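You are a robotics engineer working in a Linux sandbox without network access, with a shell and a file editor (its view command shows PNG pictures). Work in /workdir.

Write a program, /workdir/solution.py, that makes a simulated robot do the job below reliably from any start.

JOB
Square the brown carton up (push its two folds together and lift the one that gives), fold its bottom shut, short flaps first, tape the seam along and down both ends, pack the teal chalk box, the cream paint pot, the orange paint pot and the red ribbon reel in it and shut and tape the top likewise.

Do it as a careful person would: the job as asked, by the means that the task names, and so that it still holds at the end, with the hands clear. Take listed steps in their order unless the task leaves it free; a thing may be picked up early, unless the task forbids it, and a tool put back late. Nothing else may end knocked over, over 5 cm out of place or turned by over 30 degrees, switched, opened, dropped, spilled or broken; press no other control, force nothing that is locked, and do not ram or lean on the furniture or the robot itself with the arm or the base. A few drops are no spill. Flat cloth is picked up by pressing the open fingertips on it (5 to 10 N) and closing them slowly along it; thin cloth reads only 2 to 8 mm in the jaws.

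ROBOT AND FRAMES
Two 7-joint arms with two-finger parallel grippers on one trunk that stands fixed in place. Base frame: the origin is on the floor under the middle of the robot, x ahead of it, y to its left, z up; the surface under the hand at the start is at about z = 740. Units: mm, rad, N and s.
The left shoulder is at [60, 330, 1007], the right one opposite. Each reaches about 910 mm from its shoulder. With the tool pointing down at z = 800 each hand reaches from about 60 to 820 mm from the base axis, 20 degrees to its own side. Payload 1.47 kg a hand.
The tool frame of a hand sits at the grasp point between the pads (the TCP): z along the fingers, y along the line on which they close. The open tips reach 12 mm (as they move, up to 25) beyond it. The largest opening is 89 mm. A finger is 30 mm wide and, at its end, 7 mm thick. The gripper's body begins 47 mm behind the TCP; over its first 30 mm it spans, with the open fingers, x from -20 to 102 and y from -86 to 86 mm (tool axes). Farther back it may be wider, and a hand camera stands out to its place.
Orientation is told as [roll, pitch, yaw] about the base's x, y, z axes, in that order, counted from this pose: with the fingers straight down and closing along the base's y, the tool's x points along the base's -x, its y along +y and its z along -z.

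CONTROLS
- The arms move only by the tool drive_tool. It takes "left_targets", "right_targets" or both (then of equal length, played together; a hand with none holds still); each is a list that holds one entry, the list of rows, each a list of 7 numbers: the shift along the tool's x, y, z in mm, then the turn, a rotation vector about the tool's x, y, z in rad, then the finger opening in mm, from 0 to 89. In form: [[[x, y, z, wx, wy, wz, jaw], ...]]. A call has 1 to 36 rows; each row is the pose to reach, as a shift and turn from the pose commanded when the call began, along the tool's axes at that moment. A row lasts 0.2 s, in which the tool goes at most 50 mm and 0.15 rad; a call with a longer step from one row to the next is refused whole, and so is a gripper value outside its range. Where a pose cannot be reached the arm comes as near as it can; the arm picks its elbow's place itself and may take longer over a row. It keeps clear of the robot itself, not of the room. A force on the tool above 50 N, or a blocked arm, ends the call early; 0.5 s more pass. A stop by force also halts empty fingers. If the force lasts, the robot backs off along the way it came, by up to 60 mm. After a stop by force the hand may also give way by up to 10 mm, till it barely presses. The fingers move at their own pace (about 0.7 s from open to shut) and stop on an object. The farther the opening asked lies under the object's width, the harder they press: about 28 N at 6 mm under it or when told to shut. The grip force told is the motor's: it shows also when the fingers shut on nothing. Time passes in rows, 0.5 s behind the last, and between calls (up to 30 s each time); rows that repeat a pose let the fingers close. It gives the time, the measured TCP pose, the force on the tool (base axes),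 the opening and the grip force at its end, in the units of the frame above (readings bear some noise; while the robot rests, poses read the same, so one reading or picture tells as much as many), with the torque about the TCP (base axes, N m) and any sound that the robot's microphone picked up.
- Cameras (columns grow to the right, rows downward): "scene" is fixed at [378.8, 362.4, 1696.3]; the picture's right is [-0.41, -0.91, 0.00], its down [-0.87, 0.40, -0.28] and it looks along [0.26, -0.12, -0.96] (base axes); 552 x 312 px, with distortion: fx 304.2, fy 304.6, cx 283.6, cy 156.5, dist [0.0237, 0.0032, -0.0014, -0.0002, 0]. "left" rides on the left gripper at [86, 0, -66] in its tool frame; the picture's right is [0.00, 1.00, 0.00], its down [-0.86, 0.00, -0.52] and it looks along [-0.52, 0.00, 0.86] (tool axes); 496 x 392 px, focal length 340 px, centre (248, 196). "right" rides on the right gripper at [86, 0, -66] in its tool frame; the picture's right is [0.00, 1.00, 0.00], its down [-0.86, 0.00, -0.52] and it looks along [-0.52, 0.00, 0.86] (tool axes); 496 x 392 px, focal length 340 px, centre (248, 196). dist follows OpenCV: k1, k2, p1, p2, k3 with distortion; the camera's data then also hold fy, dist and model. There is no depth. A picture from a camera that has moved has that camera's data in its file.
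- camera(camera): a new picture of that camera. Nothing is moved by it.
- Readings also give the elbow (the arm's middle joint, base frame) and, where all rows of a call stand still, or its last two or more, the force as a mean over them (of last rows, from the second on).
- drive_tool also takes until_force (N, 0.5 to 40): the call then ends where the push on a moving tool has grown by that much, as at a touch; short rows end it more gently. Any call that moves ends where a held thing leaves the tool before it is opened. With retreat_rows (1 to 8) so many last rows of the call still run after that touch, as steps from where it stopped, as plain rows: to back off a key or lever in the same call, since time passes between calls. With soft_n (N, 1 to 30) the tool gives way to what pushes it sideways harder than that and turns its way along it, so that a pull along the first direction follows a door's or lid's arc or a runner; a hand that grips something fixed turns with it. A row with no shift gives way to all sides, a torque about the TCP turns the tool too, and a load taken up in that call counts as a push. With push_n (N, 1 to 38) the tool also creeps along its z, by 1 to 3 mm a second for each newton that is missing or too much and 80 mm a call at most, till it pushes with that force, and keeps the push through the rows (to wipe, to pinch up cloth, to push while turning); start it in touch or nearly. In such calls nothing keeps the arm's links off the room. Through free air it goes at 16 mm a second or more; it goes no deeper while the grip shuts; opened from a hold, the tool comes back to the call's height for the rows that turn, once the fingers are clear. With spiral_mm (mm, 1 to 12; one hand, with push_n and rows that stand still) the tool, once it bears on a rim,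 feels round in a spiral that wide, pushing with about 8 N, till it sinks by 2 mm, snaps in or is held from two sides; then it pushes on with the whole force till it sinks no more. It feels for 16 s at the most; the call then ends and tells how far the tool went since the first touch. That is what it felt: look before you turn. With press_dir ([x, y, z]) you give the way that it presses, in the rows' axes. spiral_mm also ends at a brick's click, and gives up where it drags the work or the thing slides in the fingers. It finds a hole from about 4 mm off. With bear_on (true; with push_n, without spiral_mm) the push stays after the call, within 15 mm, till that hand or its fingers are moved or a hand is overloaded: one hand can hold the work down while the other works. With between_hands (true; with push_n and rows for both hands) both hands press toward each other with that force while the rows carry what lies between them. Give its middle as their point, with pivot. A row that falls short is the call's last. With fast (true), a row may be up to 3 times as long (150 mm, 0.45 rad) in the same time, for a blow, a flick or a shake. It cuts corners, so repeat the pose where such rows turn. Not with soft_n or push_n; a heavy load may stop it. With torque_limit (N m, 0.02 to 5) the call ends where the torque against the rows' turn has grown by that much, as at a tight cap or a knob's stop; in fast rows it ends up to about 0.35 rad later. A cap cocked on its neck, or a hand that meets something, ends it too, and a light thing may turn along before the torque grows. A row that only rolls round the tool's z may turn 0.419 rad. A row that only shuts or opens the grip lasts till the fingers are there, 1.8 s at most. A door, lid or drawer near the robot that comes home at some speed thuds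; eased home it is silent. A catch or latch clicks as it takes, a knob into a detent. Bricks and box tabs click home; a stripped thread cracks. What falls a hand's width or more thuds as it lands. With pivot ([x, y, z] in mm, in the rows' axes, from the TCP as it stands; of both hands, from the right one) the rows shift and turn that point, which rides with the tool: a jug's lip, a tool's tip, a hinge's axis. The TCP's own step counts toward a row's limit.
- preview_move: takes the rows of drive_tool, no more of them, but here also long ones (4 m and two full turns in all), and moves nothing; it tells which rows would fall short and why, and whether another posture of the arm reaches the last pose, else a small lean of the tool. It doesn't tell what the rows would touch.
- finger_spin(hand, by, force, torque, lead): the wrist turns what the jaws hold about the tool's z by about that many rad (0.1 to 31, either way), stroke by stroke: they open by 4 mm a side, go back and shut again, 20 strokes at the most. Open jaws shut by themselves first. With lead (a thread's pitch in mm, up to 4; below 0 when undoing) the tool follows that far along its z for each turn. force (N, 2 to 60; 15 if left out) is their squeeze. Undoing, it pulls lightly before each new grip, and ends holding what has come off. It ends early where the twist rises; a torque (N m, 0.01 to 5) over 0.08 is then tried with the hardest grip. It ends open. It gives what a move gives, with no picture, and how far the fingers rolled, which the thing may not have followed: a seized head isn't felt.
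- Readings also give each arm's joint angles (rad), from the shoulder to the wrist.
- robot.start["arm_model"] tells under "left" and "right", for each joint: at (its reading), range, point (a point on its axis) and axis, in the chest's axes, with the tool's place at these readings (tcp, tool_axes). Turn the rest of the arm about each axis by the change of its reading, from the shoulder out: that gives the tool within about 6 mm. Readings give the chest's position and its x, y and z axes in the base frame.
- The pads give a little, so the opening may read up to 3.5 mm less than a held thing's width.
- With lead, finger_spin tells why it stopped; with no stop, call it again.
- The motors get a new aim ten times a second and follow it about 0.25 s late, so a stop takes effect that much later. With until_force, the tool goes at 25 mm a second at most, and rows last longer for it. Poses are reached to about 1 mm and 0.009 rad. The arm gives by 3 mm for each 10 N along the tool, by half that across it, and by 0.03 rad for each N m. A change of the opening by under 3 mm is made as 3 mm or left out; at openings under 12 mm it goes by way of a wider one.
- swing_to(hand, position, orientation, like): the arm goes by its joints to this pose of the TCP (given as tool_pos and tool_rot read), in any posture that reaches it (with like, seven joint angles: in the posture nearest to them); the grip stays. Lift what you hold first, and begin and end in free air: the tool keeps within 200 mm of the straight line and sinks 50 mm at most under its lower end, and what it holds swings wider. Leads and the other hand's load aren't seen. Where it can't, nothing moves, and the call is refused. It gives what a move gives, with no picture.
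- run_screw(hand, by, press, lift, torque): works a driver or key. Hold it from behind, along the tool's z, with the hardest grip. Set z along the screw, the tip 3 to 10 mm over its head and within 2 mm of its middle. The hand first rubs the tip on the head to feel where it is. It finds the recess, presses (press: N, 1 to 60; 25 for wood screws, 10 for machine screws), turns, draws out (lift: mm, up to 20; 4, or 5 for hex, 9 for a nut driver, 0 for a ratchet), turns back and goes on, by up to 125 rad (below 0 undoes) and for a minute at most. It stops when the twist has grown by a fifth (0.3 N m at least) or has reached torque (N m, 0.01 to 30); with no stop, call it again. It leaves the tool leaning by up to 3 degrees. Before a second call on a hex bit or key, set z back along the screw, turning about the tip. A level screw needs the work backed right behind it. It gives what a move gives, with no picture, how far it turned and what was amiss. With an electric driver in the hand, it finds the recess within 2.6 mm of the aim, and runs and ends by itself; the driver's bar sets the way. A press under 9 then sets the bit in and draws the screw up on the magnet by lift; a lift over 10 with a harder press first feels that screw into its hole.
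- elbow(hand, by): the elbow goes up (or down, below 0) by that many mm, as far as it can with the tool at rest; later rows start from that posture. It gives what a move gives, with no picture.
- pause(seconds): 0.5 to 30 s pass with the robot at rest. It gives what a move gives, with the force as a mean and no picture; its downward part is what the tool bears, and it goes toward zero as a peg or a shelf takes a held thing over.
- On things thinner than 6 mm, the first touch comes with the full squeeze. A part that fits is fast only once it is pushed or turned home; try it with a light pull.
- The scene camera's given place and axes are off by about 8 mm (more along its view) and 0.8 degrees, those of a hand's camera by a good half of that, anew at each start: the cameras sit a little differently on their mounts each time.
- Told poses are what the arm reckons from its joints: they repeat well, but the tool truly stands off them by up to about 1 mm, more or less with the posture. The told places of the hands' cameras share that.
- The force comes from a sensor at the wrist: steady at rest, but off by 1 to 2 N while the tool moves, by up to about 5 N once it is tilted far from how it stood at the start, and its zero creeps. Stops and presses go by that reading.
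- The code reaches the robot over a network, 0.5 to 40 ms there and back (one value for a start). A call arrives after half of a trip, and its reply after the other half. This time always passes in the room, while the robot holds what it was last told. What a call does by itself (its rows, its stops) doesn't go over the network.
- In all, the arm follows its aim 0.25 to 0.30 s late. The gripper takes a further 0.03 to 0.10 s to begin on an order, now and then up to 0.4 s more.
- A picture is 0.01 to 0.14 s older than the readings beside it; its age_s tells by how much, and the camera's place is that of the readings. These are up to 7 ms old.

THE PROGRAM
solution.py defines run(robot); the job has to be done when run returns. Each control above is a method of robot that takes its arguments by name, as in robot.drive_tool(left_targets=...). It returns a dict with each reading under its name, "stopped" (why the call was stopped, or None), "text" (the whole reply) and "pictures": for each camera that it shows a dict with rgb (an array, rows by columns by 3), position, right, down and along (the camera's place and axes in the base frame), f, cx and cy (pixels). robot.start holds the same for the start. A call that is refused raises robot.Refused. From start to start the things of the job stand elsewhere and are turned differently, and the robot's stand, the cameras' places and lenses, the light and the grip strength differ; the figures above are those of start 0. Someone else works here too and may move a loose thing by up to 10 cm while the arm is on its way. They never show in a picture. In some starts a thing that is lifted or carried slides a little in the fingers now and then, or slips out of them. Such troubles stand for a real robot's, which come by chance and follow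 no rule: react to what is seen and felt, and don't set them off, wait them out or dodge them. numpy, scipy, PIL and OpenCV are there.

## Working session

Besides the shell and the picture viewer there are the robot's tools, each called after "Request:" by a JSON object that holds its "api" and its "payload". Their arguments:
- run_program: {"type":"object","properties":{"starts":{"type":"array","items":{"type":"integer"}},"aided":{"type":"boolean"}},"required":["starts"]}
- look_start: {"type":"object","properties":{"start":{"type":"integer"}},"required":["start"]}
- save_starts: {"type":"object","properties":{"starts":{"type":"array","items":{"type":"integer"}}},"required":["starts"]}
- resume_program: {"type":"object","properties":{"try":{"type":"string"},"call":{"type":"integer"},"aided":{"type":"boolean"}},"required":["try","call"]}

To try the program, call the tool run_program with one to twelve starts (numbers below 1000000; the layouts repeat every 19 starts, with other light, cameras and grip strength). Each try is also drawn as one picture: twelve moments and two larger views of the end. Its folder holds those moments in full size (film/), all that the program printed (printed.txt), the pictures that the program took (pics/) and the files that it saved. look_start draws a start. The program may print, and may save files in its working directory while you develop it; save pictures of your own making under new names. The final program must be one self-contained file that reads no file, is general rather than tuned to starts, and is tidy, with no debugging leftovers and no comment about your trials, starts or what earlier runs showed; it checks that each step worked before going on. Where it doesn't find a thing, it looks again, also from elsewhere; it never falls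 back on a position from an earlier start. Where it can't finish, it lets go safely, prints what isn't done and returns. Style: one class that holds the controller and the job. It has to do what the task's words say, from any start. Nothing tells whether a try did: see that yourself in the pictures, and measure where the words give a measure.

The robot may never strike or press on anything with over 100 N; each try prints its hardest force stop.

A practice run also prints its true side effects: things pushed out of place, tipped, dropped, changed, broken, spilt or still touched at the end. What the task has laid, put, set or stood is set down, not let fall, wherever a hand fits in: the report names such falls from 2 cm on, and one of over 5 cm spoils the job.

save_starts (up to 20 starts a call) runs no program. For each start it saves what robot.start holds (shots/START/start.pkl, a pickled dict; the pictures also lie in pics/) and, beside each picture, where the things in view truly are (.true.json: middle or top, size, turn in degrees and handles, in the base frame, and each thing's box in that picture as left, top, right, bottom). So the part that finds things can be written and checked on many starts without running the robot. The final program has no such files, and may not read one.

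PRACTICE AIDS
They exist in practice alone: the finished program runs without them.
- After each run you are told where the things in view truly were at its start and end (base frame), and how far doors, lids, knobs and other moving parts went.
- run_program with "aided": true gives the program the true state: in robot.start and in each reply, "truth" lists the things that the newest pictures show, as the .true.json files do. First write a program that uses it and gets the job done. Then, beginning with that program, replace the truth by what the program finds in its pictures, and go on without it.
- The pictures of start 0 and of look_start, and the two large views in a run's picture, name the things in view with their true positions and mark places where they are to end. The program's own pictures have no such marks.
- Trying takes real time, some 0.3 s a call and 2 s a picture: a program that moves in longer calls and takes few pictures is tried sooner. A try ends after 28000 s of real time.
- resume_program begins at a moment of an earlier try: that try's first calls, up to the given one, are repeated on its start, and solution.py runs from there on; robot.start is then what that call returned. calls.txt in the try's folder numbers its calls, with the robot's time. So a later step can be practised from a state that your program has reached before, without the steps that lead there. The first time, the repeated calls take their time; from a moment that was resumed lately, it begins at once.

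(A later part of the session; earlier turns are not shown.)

View /workdir/pics/m.png

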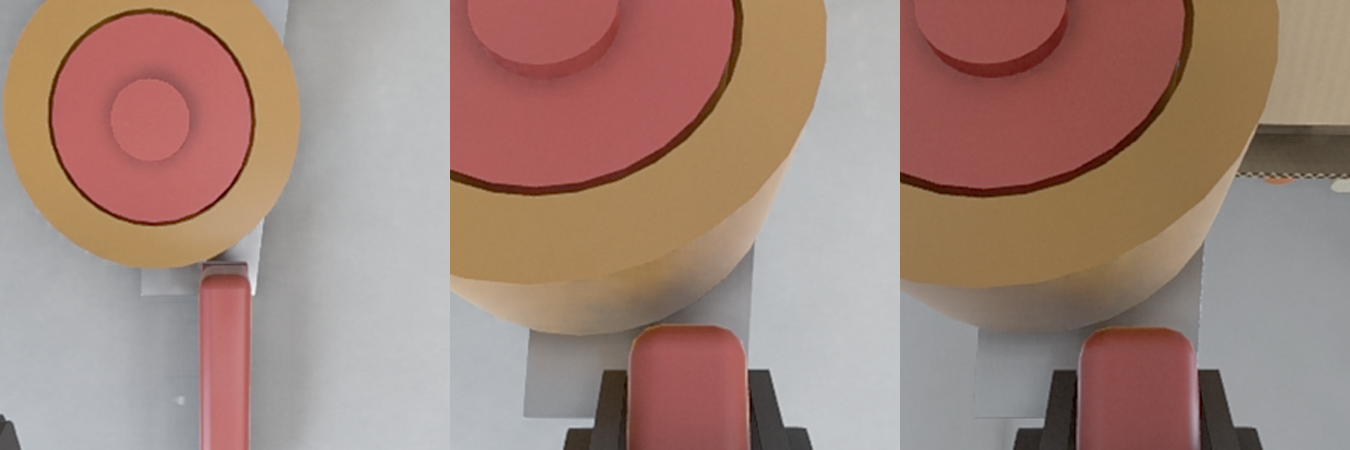

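```bash
cd /workdir; wc -l src/*.py; cat src/a_head.py src/a_shapes.py src/b_motion.py
```

```text
  117 src/a_head.py
  115 src/a_shapes.py
  374 src/b_motion.py
  148 src/c_eyes.py
   38 src/c_room.py
  182 src/d_find.py
  279 src/e_square.py
   77 src/f_flaps.py
  144 src/g_tape.py
  115 src/h_pack.py
 1589 total
"""Squares up a flat carton, tapes its bottom, packs four things in it and tapes its top.

Lengths are in mm and angles in degrees. A pose is (position, rotation matrix); a way point is
(position, rotation matrix, jaw opening). A place on the table is (x, y, yaw).
"""
import itertools
import math
import re

import cv2
import numpy as np
from scipy.optimize import least_squares
from scipy.spatial.transform import Rotation

X, Y, Z = np.eye(3)
HANDS = ('left', 'right')
TOOL_DOWN = np.diag([-1.0, 1.0, -1.0])
TABLE = 740.0
CAMERA_PLACE, CAMERA_TILT = np.array([86.0, 0.0, -66.0]), 31.1
FINGER_EDGE = 13.6


def vec(*values):
    return np.array(values, float)


def unit(v):
    return np.asarray(v, float) / np.linalg.norm(v)


def sin(angle):
    return math.sin(math.radians(angle))


def cos(angle):
    return math.cos(math.radians(angle))


def wrap(angle):
    return (angle + 180) % 360 - 180


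def heading(v):
    return math.degrees(math.atan2(v[1], v[0]))


def along(yaw):
    return vec(cos(yaw), sin(yaw), 0)


def turn(axis, angle):
    return Rotation.from_rotvec(unit(axis) * math.radians(angle)).as_matrix()


def rotation_between(a, b):
    """Rotation vector, in a's axes, that takes orientation a to b."""
    return Rotation.from_matrix(a.T @ b).as_rotvec()


def frame(z, x):
    """The orientation with this z axis and its x axis as near to x as can be."""
    z = unit(z)
    x = unit(x - z * np.dot(x, z))
    return np.column_stack([x, np.cross(z, x), z])


def axes(place, height=0.0):
    """The point at this height over a place on the table, and the place's two level axes."""
    return vec(place[0], place[1], TABLE + height), along(place[2]), along(place[2] + 90)


def tip_reach(opening):
    """How far the fingertips reach beyond the TCP."""
    return math.sqrt(55 ** 2 - (opening / 2 - 9) ** 2) - 29.9


def tool(yaw, lean=0.0):
    """Fingers down and the camera towards yaw; with a lean the fingers point to the camera's side."""
    return frame(-Z * cos(lean) + along(yaw) * sin(lean), along(yaw))


def viewpoint(target, yaw=0.0, tilt=0.0, distance=400.0):
    """The way point from which the camera sees a target, from the side at yaw and tilt off the vertical."""
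    rotation = tool(yaw, CAMERA_TILT - tilt - 4)
    return target + (Z * cos(tilt) + along(yaw) * sin(tilt)) * distance - rotation @ CAMERA_PLACE, rotation, 89


def palm_frame(out, tilt, forth=-Z, camera=1):
    """Both fingers' side edges face against out and lean in by tilt; the camera is outside (1) or inside (-1)."""
    return frame(forth * cos(tilt) - out * sin(tilt), out * camera)


def palm(point, out, tilt, forth=-Z, camera=1):
    """The way point that sets the inner corners of the half open fingertips on both sides of a point."""
    rotation = palm_frame(out, tilt, forth, camera)
    return point - rotation @ vec(-FINGER_EDGE * camera, 0, tip_reach(60)), rotation, 60


def on_flap(hinge, out, fold, lever, rotation, opening=0, off=0.0):
    """The way point with the fingertips on the outside of a flap that is folded so far, at lever from its hinge."""
    normal = out * cos(fold) + Z * sin(fold)
    bulk = 15 * abs(rotation[:, 0] @ normal) + (opening / 2 + 5) * abs(rotation[:, 1] @ normal)
    tip = hinge + (Z * cos(fold) - out * sin(fold)) * lever + normal * (3.5 + off + bulk)
    return tip - rotation[:, 2] * tip_reach(opening), rotation, opening


def raised(way, by):
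    return (way[0] + Z * by, *way[1:])


def swing_of(direction):
    """The shortest rotation that takes straight down to this direction."""
    axis = np.cross(-Z, direction)
    if np.linalg.norm(axis) < 1e-9:
        return np.eye(3)
    return turn(axis, math.degrees(math.acos(np.clip(-direction[2], -1, 1))))

# Shapes: each is a list of convex bodies (corner points, colour).

LENGTH, WIDTH, HEIGHT, CARD = 220.0, 150.0, 96.0, 3.5
FLAP, FLAT = 75.0, 2.0
GOODS = {'teal chalk box': ('teal', 88.0, 50.0, 24.0), 'cream paint pot': ('cream', 47.0, 47.0, 54.0),
         'orange paint pot': ('orange', 47.0, 47.0, 54.0), 'red ribbon reel': ('red', 54.0, 54.0, 31.0)}
COLOURS = {'card': (0.46, 0.04), 'orange': (1.05, 0.07), 'red': (0.72, -0.35), 'teal': (-0.42, 0.19),
           'cream': (0.13, 0.03)}
CORNERS = np.array(list(itertools.product((0, 1), repeat=3)), float)


def brick(corner, *edges):
    return corner + CORNERS @ np.array(edges)


def drum(x, y, radius, low, high):
    return np.array([(x + radius * cos(a), y + radius * sin(a), z) for a in range(0, 360, 15) for z in (low, high)])


def placed(bodies, origin, rotation):
    return [(points @ rotation.T + origin, colour) for points, colour in bodies]


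def tube(corner=90.0, upper=(0, 0), lower=(0, 0)):
    """The carton about its middle: x along the long walls, z along the tube.

    corner is the angle between its walls; upper and lower tell how far the (short, long) flaps are folded.
    """
    slant = along(corner) * WIDTH
    ring = np.array([0 * X, X * LENGTH, X * LENGTH + slant, slant]) - (X * LENGTH + slant) / 2
    bodies = []
    for i, start in enumerate(ring):
        side = ring[(i + 1) % 4] - start
        forth = unit(side)
        out = vec(forth[1], -forth[0], 0)
        bodies.append(brick(start - Z * HEIGHT / 2, side, out * CARD, Z * HEIGHT))
        for up, folds in ((Z, upper), (-Z, lower)):
            fold = folds[1 - i % 2]
            hinge = start + forth * 3 + up * (HEIGHT / 2 - CARD * (i % 2))
            bodies.append(brick(hinge, side - forth * 6, (out * cos(fold) + up * sin(fold)) * CARD,
                                (up * cos(fold) - out * sin(fold)) * FLAP))
    return [(body, 'card') for body in bodies]


def lying_tube(values):
    """The carton on a long wall, at (x, y, yaw, corner angle); the flat blank is one such."""
    middle, u, v = axes(values, CARD + sin(values[3]) * WIDTH / 2)
    return placed(tube(values[3]), middle, np.column_stack([u, Z, -v]))


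def flat_blank(values):
    return lying_tube((*values, FLAT))


def standing_tube(values):
    """The carton on its open flaps, at (x, y, yaw, corner angle, folds of the short and long upper flaps)."""
    return placed(tube(values[3], values[4:6]), axes(values, WAIST[standing_tube])[0], turn(Z, values[2]))


def carton_on_end(place):
    """The carton on a short wall, with its shut end ahead."""
    middle, u, v = axes(place, LENGTH / 2 + CARD)
    return placed(tube(90, (90, 90)), middle, np.column_stack([-Z, v, u]))


def upright_carton(values):
    """The carton on its shut bottom; values as for the standing tube."""
    return placed(tube(values[3], values[4:6], (90, 90)), axes(values, WAIST[upright_carton])[0], turn(Z, values[2]))


WAIST = {standing_tube: 124.0, upright_carton: 51.5}


def good(name):
    """The shape of one of the goods, as a function of its place."""
    colour, length, width, height = GOODS[name]
    if length > width:
        body = brick(vec(-length / 2, -width / 2, 0), X * length, Y * width, Z * height)
    else:
        body = drum(0, 0, width / 2 - 0.5, 0, height)
    return lambda place: placed([(body, colour)], axes(place)[0], turn(Z, place[2]))


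# The tape gun in its own axes: x from the handle to the roller, z along the roller.
GUN_HUB = vec(35.7, 10.3, 0)
GUN = [(drum(*GUN_HUB[:2], 53.3, -23, 24.5), 'orange'), (drum(*GUN_HUB[:2], 36.1, 24.4, 24.9), 'red'),
       (brick(vec(-152, -27.2, -13.2), X * 128, Y * 21.4, Z * 26.4), 'red')]
GUN_HEIGHT = 29.0
ROLLER, NOSE, GUN_GRIP = vec(141.5, -51, 0), vec(150, -17, -29), vec(-48, -17, 1)
GUN_SEAT = (vec(-55, -17, -2), tool(0, 45))


def lying_gun(place):
    return placed(GUN, axes(place, GUN_HEIGHT)[0], turn(Z, place[2]))


def gun_frame(u, slope):
    """The gun's axes with its roller across u and its handle raised by slope from the direction against u."""
    x = u * cos(slope) - Z * sin(slope)
    y = u * sin(slope) + Z * cos(slope)
    return np.column_stack([x, y, np.cross(x, y)])


def gun_pose(seat, roller, u, slope):
    """The way point that puts the roller at a point; seat is the tool's pose in the gun's axes."""
    basis = gun_frame(u, slope)
    return roller + basis @ (seat[0] - ROLLER), basis @ seat[1], 0


# How far the blank slides while it opens.
SLIDE = 90.0
# Each thing's grip height, the hand's lean, offset along the carton and yaw in it, the height that the
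# thing is set down on, and the opening that lets it go.
PACKING = {'teal chalk box': (30, 8, 0, -40, 7, 56), 'cream paint pot': (48, -20, -79, 0, 7, 51),
           'orange paint pot': (48, -20, 79, -180, 7, 51), 'red ribbon reel': (31, 5, 0, -33, 31, 60)}

class Unfinished(Exception):
    """A step of the job could not be done."""


class Slipped(Unfinished):
    """What a hand held has left its fingers."""


class CartonJob:
    """The controller of both arms, what they see, and the steps of the job."""

    def __init__(self, robot):
        self.robot = robot
        self.now = robot.start
        self.heard = []
        self.aim = {}
        self.jaw = {hand: min(89.0, robot.start[hand + '_width']) for hand in HANDS}
        self.chain = {hand: self.read_chain(robot.start['arm_model'][hand]) for hand in HANDS}
        self.mount = {hand: np.zeros(6) for hand in HANDS}
        self.grey = {}
        self.held = {}
        self.places = {}
        self.front = self.side = self.leaflet = self.station = None
        self.carton = self.shape = self.seat = self.lean_error = None
        self.sync()

    # Readings

    def pose(self, hand):
        rotation = Rotation.from_euler('xyz', self.now[hand + '_tool_rot']).as_matrix()
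        return vec(*self.now[hand + '_tool_pos']), rotation @ TOOL_DOWN

    def force(self, hand):
        return vec(*self.now[hand + '_ft_force'])

    def width(self, hand):
        return self.now[hand + '_width']

    def joints(self, hand):
        return vec(*self.now[hand + '_joint angles'])

    def sync(self, hands=HANDS):
        for hand in hands:
            self.aim[hand] = self.pose(hand)

    def note(self, reply):
        self.now = reply
        if reply.get('heard'):
            self.heard.append(reply['heard'])
        return reply

    # The arms' kinematics and the room that they take

    def read_chain(self, model):
        chest = vec(*self.now['chest position'])
        axis = np.array([unit(a) for a in model['axis']])
        cross = [np.cross(np.eye(3), a) for a in axis]
        return dict(at=vec(*model['at']), range=np.array(model['range']).T, axis=axis, cross=cross,
                    cross2=[k @ k for k in cross], point=np.array(model['point']) + chest,
                    tcp=vec(*model['tcp']) + chest,
                    rotation=Rotation.from_matrix(np.array(model['tool_axes']).T).as_matrix())

    def forward(self, hand, q):
        """The tool's pose, and each joint's point and axis, at these joint angles."""
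        chain = self.chain[hand]
        rotation, shift = np.eye(3), np.zeros(3)
        points, directions = np.empty((7, 3)), np.empty((7, 3))
        for i, angle in enumerate(q - chain['at']):
            points[i] = rotation @ chain['point'][i] + shift
            directions[i] = rotation @ chain['axis'][i]
            rotation = rotation + rotation @ (math.sin(angle) * chain['cross'][i]
                                              + (1 - math.cos(angle)) * chain['cross2'][i])
            shift = points[i] - rotation @ chain['point'][i]
        return rotation @ chain['tcp'] + shift, rotation @ chain['rotation'], points, directions

    @staticmethod
    def jacobian(at, _, points, directions):
        return np.vstack([np.cross(directions, at - points).T / 300, directions.T])

    def refine(self, hand, position, rotation, q, third=0.15):
        """Joint angles near q for this pose, or None; third is how readily the third joint turns."""
        low, high = self.chain[hand]['range']
        for _ in range(25):
            at, facing, points, directions = self.forward(hand, q)
            error = np.r_[(position - at) / 300, facing @ rotation_between(facing, rotation)]
            if np.linalg.norm(error) < 2e-3:
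                return q
            jacobian = self.jacobian(at, facing, points, directions)
            eased = jacobian.T * vec(1, 1, third, 1, 1, 1, 1)[:, None]
            step = eased @ np.linalg.solve(jacobian @ eased + 1e-3 * np.eye(6), error)
            q = np.clip(q + step * min(1, 0.4 / np.abs(step).max()), low + 0.04, high - 0.04)
        return None

    def inverse(self, hand, position, rotation):
        """Joint angles with the elbow up for this pose, or None if there are none."""
        sense = self.chain[hand]['axis'][0][2]
        wrist = position - rotation[:, 2] * 247 - self.chain[hand]['point'][0]
        roll = math.radians(heading(wrist) - self.twist(hand, position, rotation)) * sense
        for fifth, last in ((0, roll), (-1.7, -2), (1.7, 2), (-1.7, 1), (1.7, -1)) if np.linalg.norm(wrist) < 780 else ():
            q = self.refine(hand, position, rotation, vec(math.radians(heading(wrist)) * sense, 0.1, 0, 2, fifth, 1, last))
            if q is not None:
                return q
        return None

    def within_reach(self, hand, way):
        """The way point, drawn towards the shoulder if the arm is too short for it."""
        outward = (way[0] - self.chain[hand]['point'][0]) * (1, 1, 0)
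        for back in range(0, 180, 15) if np.linalg.norm(outward) > 450 else ():
            if self.inverse(hand, way[0] + unit(outward) * (10 - back), way[1]) is not None:
                return (way[0] - unit(outward) * back, *way[1:])
        return way

    def twist(self, hand, position, rotation):
        """The camera's yaw, counted so that the last joint needn't pass its limit."""
        yaw = heading((swing_of(rotation[:, 2]).T @ rotation)[:, 0])
        bearing = heading(position - rotation[:, 2] * 247 - self.chain[hand]['point'][0])
        return bearing + wrap(yaw - bearing)

    @staticmethod
    def hand_balls(position, rotation, opening):
        """Balls (x, y, z, radius) that make up a hand with its camera and wrist."""
        tip, half = tip_reach(opening), opening / 2
        balls = [(0, 0, -122, 40), (-30, 0, -103, 27), (89, 0, -80, 21), (55, 0, -92, 14),
                 (0, 0, -170, 42), (0, 0, -215, 43), (0, 0, -262, 45)]
        for side in (-1, 1):
            balls += [(x, side * (half + 3), tip - 6, 6) for x in (-9, 9)]
            balls += [(0, side * (half + 9), tip - 32, 15), (0, side * (44 + 0.7 * half), -50, 13),
                      (0, side * 15, -80, 37)]
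        balls = np.array(balls, float)
        balls[:, :3] = balls[:, :3] @ rotation.T + position
        return balls

    def arm_balls(self, hand, q):
        """Balls that make up the elbow and the forearm, which bows to the outer side."""
        _, _, points, directions = self.forward(hand, q)
        elbow, wrist = points[3], points[5]
        bow = directions[5] * (72 if hand == 'left' else -72)
        across = directions[3] * np.sign(directions[3][1])
        balls = [(*(elbow + across * side), 52) for side in ((-40, 62) if hand == 'left' else (-62, 40))]
        balls += [(*(elbow + (wrist - elbow) * part), 48) for part in (0.25, 0.45, 1)]
        balls += [(*(wrist + bow), 42), (*(wrist + bow + (elbow - wrist) * 0.25), 36)]
        return np.array(balls)

    @staticmethod
    def gap(balls, blocks):
        """Least gap between balls and upright blocks (x, y, yaw, half length, half width, rounding, top)."""
        blocks = np.array(blocks, float)
        dx, dy = (balls[:, None, i] - blocks[:, i] for i in (0, 1))
        c, s = np.cos(np.radians(blocks[:, 2])), np.sin(np.radians(blocks[:, 2]))
        a, b = np.abs(dx * c + dy * s) - blocks[:, 3], np.abs(dy * c - dx * s) - blocks[:, 4]
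        level = np.hypot(np.maximum(a, 0), np.maximum(b, 0)) + np.minimum(np.maximum(a, b), 0) - blocks[:, 5]
        up = balls[:, None, 2] - blocks[:, 6]
        outside = np.hypot(np.maximum(level, 0), np.maximum(up, 0))
        return float((outside + np.minimum(np.maximum(level, up), 0) - balls[:, None, 3]).min())

    # Moving

    def play(self, paths, **options):
        """Drives the hands through their rows; False if the robot stopped or fell short."""
        count = max(len(path) for path in paths.values())
        paths = {hand: path + path[-1:] * (count - len(path)) for hand, path in paths.items()}
        first = alarms = 0
        while first < count:
            targets = {}
            for hand, path in paths.items():
                origin, basis = self.aim[hand]
                targets[hand + '_targets'] = [[
                    [float(value) for value in (*(basis.T @ (p - origin)), *rotation_between(basis, r), jaw)]
                    for p, r, jaw in path[first:first + 36]]]
            reply = self.note(self.robot.drive_tool(**targets, **options))
            for hand, path in paths.items():
                position, rotation, self.jaw[hand] = path[first:first + 36][-1]
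                self.aim[hand] = (position, rotation)
            resting = {hand: [self.way(hand)] * count for hand in HANDS}
            if reply['stopped']:
                self.sync()
            self.check_hold()
            if reply['stopped']:
                row = re.search(r'row (\d+)', reply['stopped'])
                alarms += 1
                if 'left the tool' not in reply['stopped'] or not row or alarms > 4:
                    return False
                paths = paths if options else {**resting, **paths}
                first += max(0, int(row.group(1)) - 2)
                continue
            short = [hand for hand in paths if hand + ' hand out of reach' in reply['text'] and self.is_off(hand)]
            if short:
                self.sync(short)
                return False
            first += 36
        return True

    def check_hold(self):
        for hand, (name, width) in list(self.held.items()):
            if self.width(hand) < width - 9:
                del self.held[hand]
                raise Slipped(f'the {name} slipped out of the hand')

    def is_off(self, hand):
        """Whether the tool stands farther from its aim than its load explains."""
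        position, rotation = self.pose(hand)
        load = np.linalg.norm(self.force(hand))
        return (np.linalg.norm(position - self.aim[hand][0]) > 2 + 0.8 * load
                or np.linalg.norm(rotation_between(rotation, self.aim[hand][1])) > 0.015 + 0.008 * load)

    def way(self, hand, way=None):
        """A way point, completed from the hand's present aim."""
        present = (*self.aim[hand], self.jaw[hand])
        way = tuple(way or ()) + (None,) * 3
        return tuple(old if new is None else new for old, new in zip(present, way))

    @staticmethod
    def rows_for(a, b, step, spin):
        return max(1, math.ceil(max(np.linalg.norm(b[0] - a[0]) / step,
                                    np.linalg.norm(rotation_between(a[1], b[1])) / spin)))

    @staticmethod
    def between(a, b, count):
        spin = rotation_between(a[1], b[1])
        return [(a[0] + (b[0] - a[0]) * part, a[1] @ Rotation.from_rotvec(spin * part).as_matrix(), b[2])
                for part in np.arange(1, count + 1) / count]

    def move(self, hand, *ways, step=30, spin=0.1, rest=0, **options):
        """Straight lines through the way points; step and spin are the most that a row may go."""
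        path = [self.way(hand)]
        for way in ways:
            way = self.way(hand, way)
            path += self.between(path[-1], way, self.rows_for(path[-1], way, step, spin))
        return self.play({hand: path[1:] + path[-1:] * rest}, **options)

    def move_both(self, *pairs, step=30, spin=0.1, rest=0, **options):
        """As move, with a (left, right) pair of way points that are reached together."""
        paths = {hand: [self.way(hand)] for hand in HANDS}
        for pair in pairs:
            ends = {hand: self.way(hand, way) for hand, way in zip(HANDS, pair)}
            count = max(self.rows_for(paths[hand][-1], ends[hand], step, spin) for hand in HANDS)
            for hand in HANDS:
                paths[hand] += self.between(paths[hand][-1], ends[hand], count)
        return self.play({hand: path[1:] + path[-1:] * rest for hand, path in paths.items()}, **options)

    def shift(self, hand, by, **options):
        return self.move(hand, (self.aim[hand][0] + by,), **options)

    def grip(self, hand, opening):
        return self.move(hand, (None, None, opening), rest=1)

    def touch(self, hand, by, force):
        """Moves gently until the hand meets something; False if it doesn't."""
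        self.shift(hand, by, step=2, until_force=force)
        return bool(self.now['stopped'])

    def press(self, hand, direction, force, give, zero, most=4.0):
        """Moves along a direction until the hand pushes with a force; give is the mm that a newton takes."""
        for _ in range(7):
            missing = force + (self.force(hand) - zero) @ direction
            if abs(missing) < 1.5:
                return True
            self.shift(hand, direction * np.clip(missing * give, -most, most), step=3, rest=3)
        return False

    def flight(self, hand, goal, height, pace):
        """Rows that rise to a height, cross over and come down to the goal, easing in and out."""
        start, goal = self.way(hand), self.way(hand, goal)
        twists = [self.twist(hand, *start[:2]), self.twist(hand, *goal[:2])]
        sense = self.chain[hand]['axis'][0][2]
        q = self.joints(hand)
        if abs(q[6]) > 2.2:
            twists[0] += 360 * round((math.degrees((q[0] - q[6]) * sense) - twists[0]) / 360)
        high = [self.within_reach(hand, raised(way, height - way[0][2]))[0] if height > way[0][2] else way[0]
                for way in (start, goal)]

        def crossing(part):
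            facing = unit(start[1][:, 2] * (1 - part) + goal[1][:, 2] * part)
            return (high[0] + (high[1] - high[0]) * part,
                    swing_of(facing) @ tool(twists[0] + (twists[1] - twists[0]) * part), goal[2])

        course = self.between(start, (high[0], *start[1:]), 20)
        course += [crossing(part) for part in np.arange(1, 61) / 60]
        course += self.between((high[1], *goal[1:]), goal, 20)
        course.insert(0, start)
        cost = np.cumsum([0] + [max(np.linalg.norm(b[0] - a[0]) / 45,
                                    np.linalg.norm(rotation_between(a[1], b[1])) / 0.135, 1e-6)
                                for a, b in zip(course, course[1:])]) / pace
        speeds = np.ones(math.ceil(cost[-1]) + 3)
        for stop in range(0, 200, 36):
            for offset, speed in ((0, 0.3), (-1, 0.3), (1, 0.7), (-2, 0.7)):
                if 0 <= stop + offset < len(speeds):
                    speeds[stop + offset] = speed
        speeds = np.r_[speeds, np.ones(len(speeds) // 18), 0.7, 0.3]
        rows = []
        for at in np.interp(np.cumsum(speeds) / speeds.sum() * cost[-1], cost, np.arange(len(cost))):
            i = min(int(at), len(course) - 2)
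            a, b = course[i], course[i + 1]
            spin = Rotation.from_rotvec(rotation_between(a[1], b[1]) * (at - i)).as_matrix()
            rows.append((a[0] + (b[0] - a[0]) * (at - i), a[1] @ spin, b[2]))
        return rows

    def fly(self, height=0.0, pace=1.0, **goals):
        """Takes one hand or both through free air to their goals."""
        paths = {hand: self.flight(hand, goal, height, pace) for hand, goal in goals.items()}
        for hand, rows in paths.items():
            self.set_elbow(hand, rows)
        if self.play(paths):
            for hand in goals:
                self.set_elbow(hand)
            return True
        return (len(goals) > 1 and not self.now['stopped']
                and all([self.fly(height, pace, **{hand: goal}) for hand, goal in goals.items()]))

    def wall_room(self, q):
        """The gap between the left arm and the wall."""
        return (self.side or 475) + 10 - (self.arm_balls('left', q) @ (0, 1, 0, 1)).max()

    def postures(self, hand, position, rotation, q):
        """Chains of joint angles that lead from q to other places of the elbow, with the tool at rest."""
        yield [q]
        for sense in (-1, 1):
            chain, way = [q], vec(-1, 0, 1, 0, 0, 0, 0) * sense
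            for _ in range(4):
                free = np.linalg.svd(self.jacobian(*self.forward(hand, chain[-1])))[2][-1]
                way = free * np.sign(free @ way)
                chain = chain + [self.refine(hand, position, rotation, chain[-1] + way * 0.45, 1)]
                if chain[-1] is None:
                    break
                yield chain

    def rehearse(self, hand, chain, rows):
        """The joint angles that follow a chain as the tool goes through rows, or None if it can't."""
        for row in rows:
            chain = chain + [self.refine(hand, *row[:2], chain[-1], 1)]
            if chain[-1] is None:
                return None
        return np.array(chain)

    def best_posture(self, hand, way, q, rows):
        """(ease, chain, course) for the posture from which the arm keeps off the wall and its wrist stays bent."""
        best = (-999, [q], np.array([q]))
        for chain in self.postures(hand, *way[:2], q):
            course = self.rehearse(hand, chain, rows)
            if course is None:
                continue
            later = course[len(chain) - 1:]
            room = min(map(self.wall_room, course[min(1, len(course) - 1):])) if hand == 'left' else np.inf
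            swivel = max(abs(self.forward(hand, angles)[3][3, 2]) for angles in (*later[::4], later[-1]))
            ease = -max(0, 34 - room) ** 2 / 20 - 150 * max(0, swivel - 0.35) ** 2
            ease -= 10 * max(0, abs(later[-1, 2]) - 0.2) + 40 * np.clip(0.45 - later[:, 5].min(), 0, 0.7)
            ease -= 30 * max(0, np.abs(later[:, 4]).max() - 2.5) + 100 * (later[-1, 5] < 0 and abs(later[-1, 4]) > 1.5)
            ease -= len(chain) + 1 if len(chain) > 1 else 0
            if ease > best[0]:
                best = (ease, chain, later)
            if best[0] > -3:
                break
        return best

    def set_elbow(self, hand, rows=()):
        """Swings the elbow, which drifts as the arm moves, to its best place for the coming rows."""
        if hand == 'right' and hand in self.held:
            return
        position, rotation = self.aim[hand]
        for q in self.best_posture(hand, self.aim[hand], self.joints(hand), rows)[1][1:]:
            try:
                self.note(self.robot.swing_to(
                    hand=hand, position=position.tolist(), like=q.tolist(),
                    orientation=Rotation.from_matrix(rotation @ TOOL_DOWN).as_euler('xyz').tolist()))
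            except self.robot.Refused:
                return
            self.ensure(not self.now['stopped'], "the arm met something")

    @staticmethod
    def ensure(condition, trouble):
        if not condition:
            raise Unfinished(trouble)
```

```bash
cd /workdir; cat src/c_eyes.py src/c_room.py
```

```text
    # Seeing

    def view(self, hand):
        """A new picture of a hand's camera, as warmth, greenness and lightness against the table's grey."""
        picture = self.robot.camera(camera=hand)['pictures'][hand]
        return self.develop(hand, picture)

    def develop(self, hand, picture):
        red, green, blue = np.log(cv2.GaussianBlur(picture['rgb'].astype(np.float32), (0, 0), 0.8) + 6).transpose(2, 0, 1)
        tint = np.dstack([red - blue, green - (red + blue) / 2, (red + green + blue) / 3])
        if hand not in self.grey:
            plain = (np.abs(tint[..., 0]) < 0.22) & (np.abs(tint[..., 1]) < 0.1)
            plain &= tint[..., 2] > np.percentile(tint[..., 2], 60) - 0.4
            self.grey[hand] = np.median(tint[plain], axis=0)
        tint -= self.grey[hand]
        rows, columns = np.indices(tint.shape[:2])
        fingers = (tint[..., 2] < -0.45) & (np.abs(tint[..., :2]).max(axis=2) < 0.25) & (rows > picture['cy'] + 35)
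        if self.width(hand) > 80:
            fingers &= np.abs(columns - picture['cx']) > 90
        tint[cv2.dilate(fingers.astype(np.uint8), np.ones((7, 7))) > 0] = np.nan
        basis = np.column_stack([picture[name] for name in ('right', 'down', 'along')])
        return dict(hand=hand, tint=tint, position=vec(*picture['position']), basis=basis,
                    darkest=-1.0, f=picture['f'], centre=vec(picture['cx'], picture['cy']) - 0.5)

    def project(self, view, points):
        """Pixels (column, row) of points, with the camera's mount as it has been measured."""
        mount = self.mount[view['hand']]
        local = (points - view['position']) @ view['basis'] - mount[:3]
        local = local + np.cross(local, np.radians(mount[3:]))
        return local[..., :2] / np.maximum(local[..., 2:], 5) * view['f'] + view['centre']

    @staticmethod
    def likeness(view, colour):
        """How much each pixel has of a colour, from 0 to 1."""
        if colour not in view:
            hue = vec(*COLOURS[colour])
            strength = np.linalg.norm(hue)
            share = view['tint'][..., :2] @ hue / strength ** 2
            astray = np.abs(view['tint'][..., :2] @ vec(-hue[1], hue[0])) / strength
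            like = np.minimum(share, 2.2 - astray / (0.03 + 0.1 * strength * np.maximum(share, 1)))
            if colour in ('card', 'cream'):
                like = np.minimum(like, (1.9 - share) * 3 if colour == 'card' else 3 - share)
            view[colour] = np.nan_to_num(np.clip(like * (view['tint'][..., 2] > -1.7), 0, 1), nan=0.5).astype(np.float32)
        return view[colour]

    @staticmethod
    def sample(image, pixels, outside=np.nan):
        flat = np.clip(pixels, -9, 9999).reshape(-1, 2).astype(np.float32)
        flat = np.resize(flat, (len(flat) // 1000 + 1, 1000, 2))
        values = cv2.remap(image, flat, None, cv2.INTER_LINEAR, borderValue=float(outside))
        return values.ravel()[:pixels.size // 2].reshape(pixels.shape[:-1])

    def outline(self, view, bodies):
        """Points on a shape's outline in a picture: (two corners, the part between them, the normal, colour)."""
        marks, first = [], 0
        cover = {colour: np.zeros(view['tint'].shape[:2], np.float32) for _, colour in bodies}
        for points, colour in bodies:
            pixels = np.clip(self.project(view, points), -3000, 3000)
            hull = cv2.convexHull(pixels.astype(np.float32), returnPoints=False)[:, 0]
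            cv2.fillConvexPoly(cover[colour], np.round(pixels[hull] * 16).astype(np.int32), 1, shift=4)
            for a, b in zip(hull, np.roll(hull, -1)):
                side = pixels[b] - pixels[a]
                count = round(np.linalg.norm(side) / 5)
                normal = vec(side[1], -side[0]) / (np.linalg.norm(side) + 1e-9)
                for part in (np.arange(count) + 0.5) / max(count, 1):
                    marks.append((first + a, first + b, part, *normal, *(pixels[a] + side * part),
                                  list(cover).index(colour)))
            first += len(points)
        marks = np.array(marks).reshape(-1, 8)
        for index, colour in enumerate(cover):
            mine = marks[marks[:, 7] == index]
            inner, outer, beyond = (self.sample(cover[colour], mine[:, 5:7] + mine[:, 3:5] * out) for out in (-3, 2, 5))
            yield colour, mine[(inner > 0.9) & (outer < 0.1) & (beyond < 0.1)]

    def edges(self, view, bodies, reach):
        """Where the picture has each colour's edge near the outline, and how many points could be tried."""
        steps = np.arange(-reach - 3, reach + 3.1, 0.5)
        found, tried = [], 0
        for colour, marks in self.outline(view, bodies):
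            pixels = marks[:, None, 5:7] + marks[:, None, 3:5] * steps[:, None]
            like = np.nan_to_num(self.sample(self.likeness(view, colour), pixels), nan=0.5)
            total = np.cumsum(like, axis=1) - like / 2
            drop = (2 * total[:, 6:-6] - total[:, :-12] - total[:, 12:]) / 6
            best = np.argmax(drop - 0.15 * np.abs(steps[6:-6]) / reach, axis=1)
            rows = np.arange(len(marks))
            inner, outer = like[rows, best], like[rows, best + 12]
            middle = ((total[rows, best + 12] - total[rows, best]) / 12 - outer) / np.maximum(inner - outer, 0.1)
            offset = steps[best] + 6 * np.clip(middle, 0.2, 0.8)
            light = self.sample(view['tint'][..., 2].copy(), marks[:, 5:7] + marks[:, 3:5] * (offset[:, None] + 4))
            clear = light > view['darkest']
            marks[:, 5:7] += marks[:, 3:5] * offset[:, None]
            found.append(marks[clear & (drop[rows, best] > 0.4)])
            tried += clear.sum()
        return np.vstack(found), tried

    def fit(self, shape, guess, spread, views, reaches=(12, 6, 3, 3), calibrate=False):
        """The shape's values that lay its outline on the pictures' edges, and the share of it that matches."""
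        count = len(guess)
        guess, spread = vec(*guess), vec(*spread)
        if calibrate:
            guess, spread = np.r_[guess, np.zeros(12)], np.r_[spread, np.tile([5, 5, 5, 0.4, 0.4, 0.4], 2)]

        def misfit(values):
            if calibrate:
                self.mount = dict(zip(HANDS, values[count:].reshape(2, 6)))
            corners = np.vstack([points for points, _ in shape(values[:count])])
            errors = []
            for view, (marks, _) in zip(views, seen):
                a, b = corners[marks[:, 0].astype(int)], corners[marks[:, 1].astype(int)]
                pixels = self.project(view, a + (b - a) * marks[:, 2:3])
                errors.append(((pixels - marks[:, 5:7]) * marks[:, 3:5]).sum(axis=1))
            return np.concatenate(errors)

        def robust(values):
            errors = misfit(values) / (reach / 4)
            return np.r_[errors / (1 + errors ** 2) ** 0.4, (values - guess) / spread]

        values = np.r_[guess[:count], *self.mount.values()][:len(guess)]
        for reach in reaches:
            seen = [self.edges(view, shape(values[:count]), reach) for view in views]
            values = least_squares(robust, values, x_scale=spread, max_nfev=12, ftol=1e-4).x
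        matching = (np.abs(misfit(values)) < 1.5).sum()
        return values[:count], matching / max(20, sum(tried for _, tried in seen))

    def search(self, shape, guess, views, span, turns, step=10):
        """The place within a span and these turns where the shape best covers its colours."""
        origin = vec(guess[0], guess[1], 0)
        grid = np.arange(-span, span + 1, step)
        shifts = np.array([(x, y, 0) for x in grid for y in grid])
        best = (-1, None)
        for angle in turns:
            scores = []
            for colour in {colour for _, colour in shape(guess)}:
                points = np.vstack([(body + (body.mean(axis=0) - body) * 0.12)[::max(1, len(body) // 16 * 2 - 1)]
                                    for body, own in shape((*guess[:2], guess[2] + angle, *guess[3:])) if own == colour])
                for view in views:
                    if 'soft ' + colour not in view:
                        like = np.where(view['tint'][..., 2] < -1.0, np.maximum(0.5, self.likeness(view, colour)),
                                        self.likeness(view, colour))
                        view['soft ' + colour] = cv2.GaussianBlur(like, (0, 0), 2.5)
                    pixels = self.project(view, shifts[:, None] + points)
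                    scores.append(self.sample(view['soft ' + colour], pixels, 0.5).mean(axis=1))
            score = np.mean(scores, axis=0)
            if score.max() > best[0]:
                best = (score.max(), (*(origin + shifts[score.argmax()])[:2], guess[2] + angle, *guess[3:]))
        return vec(*best[1])


    def steps_across(self, views, middles, runs, normal):
        """Steps in lightness across lines on the table, and where they lead from bare table to something grey."""
        points = middles[:, None] + runs
        sides = [np.concatenate([np.dstack([
            self.sample(view['tint'][..., i].copy(), self.project(view, points + normal * side)) for i in range(3)])
            for view in views], axis=1) for side in (-18, -5, 5, 18)]
        usable = np.all([np.abs(side[..., 0]) < 0.15 for side in sides], axis=0)
        usable &= (sides[1][..., 2] > -0.8) & (np.abs(sides[0][..., 2] - sides[1][..., 2]) < 0.1)
        return np.nan_to_num(sides[2][..., 2] - sides[1][..., 2]), usable

    def table_front(self, views, inside):
        """The x of the table's front edge, looked for from a point on the table."""
        xs = np.arange(inside, 100, -2)
        step, usable = self.steps_across(views, np.outer(xs, X) + Z * TABLE, np.outer(range(-300, 420, 8), Y), -X)
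        scores = (usable & (np.abs(step) > 0.08)).sum(axis=1) / (usable.sum(axis=1) + 40)
        first = np.argmax(scores > 0.6 * scores.max())
        return float(xs[first + 2]) if scores.max() > 0.25 and first < len(xs) - 2 else None

    def table_side(self, views, front):
        """The y of the dark gap between the table and the wall."""
        ys = np.arange(340, 760, 2)
        step, usable = self.steps_across(views, np.outer(ys, Y) + Z * TABLE,
                                         np.outer(front + np.arange(20, 480, 5), X), Y)
        scores = (np.clip(-step, -0.15, 0.15) * usable).sum(axis=1) / (usable.sum(axis=1) + 20)
        return float(ys[scores.argmax()]) if scores.max() > 0.02 else None

    def leaflet_foot(self, views, front, y):
        """The middle and the yaw of the leaflet's lower edge, looked for about this y."""
        xs, best = front + np.arange(330, 600, 3), (0.2, None)
        for yaw, aside in itertools.product(range(-18, 19, 2), range(-90, 91, 30)):
            step, usable = self.steps_across(views, np.outer(xs, X) + vec(0, y + aside, TABLE),
                                             np.outer(range(-204, 205, 12), along(yaw + 90)), along(yaw))
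            marked = usable & (step > 0.15)
            scores = (marked.sum(axis=1) - (usable & ~marked).sum(axis=1) / 2) / 50
            if scores.max() > best[0]:
                best = (scores.max(), (float(xs[scores.argmax()]), y + aside, yaw))
        return best[1]
```

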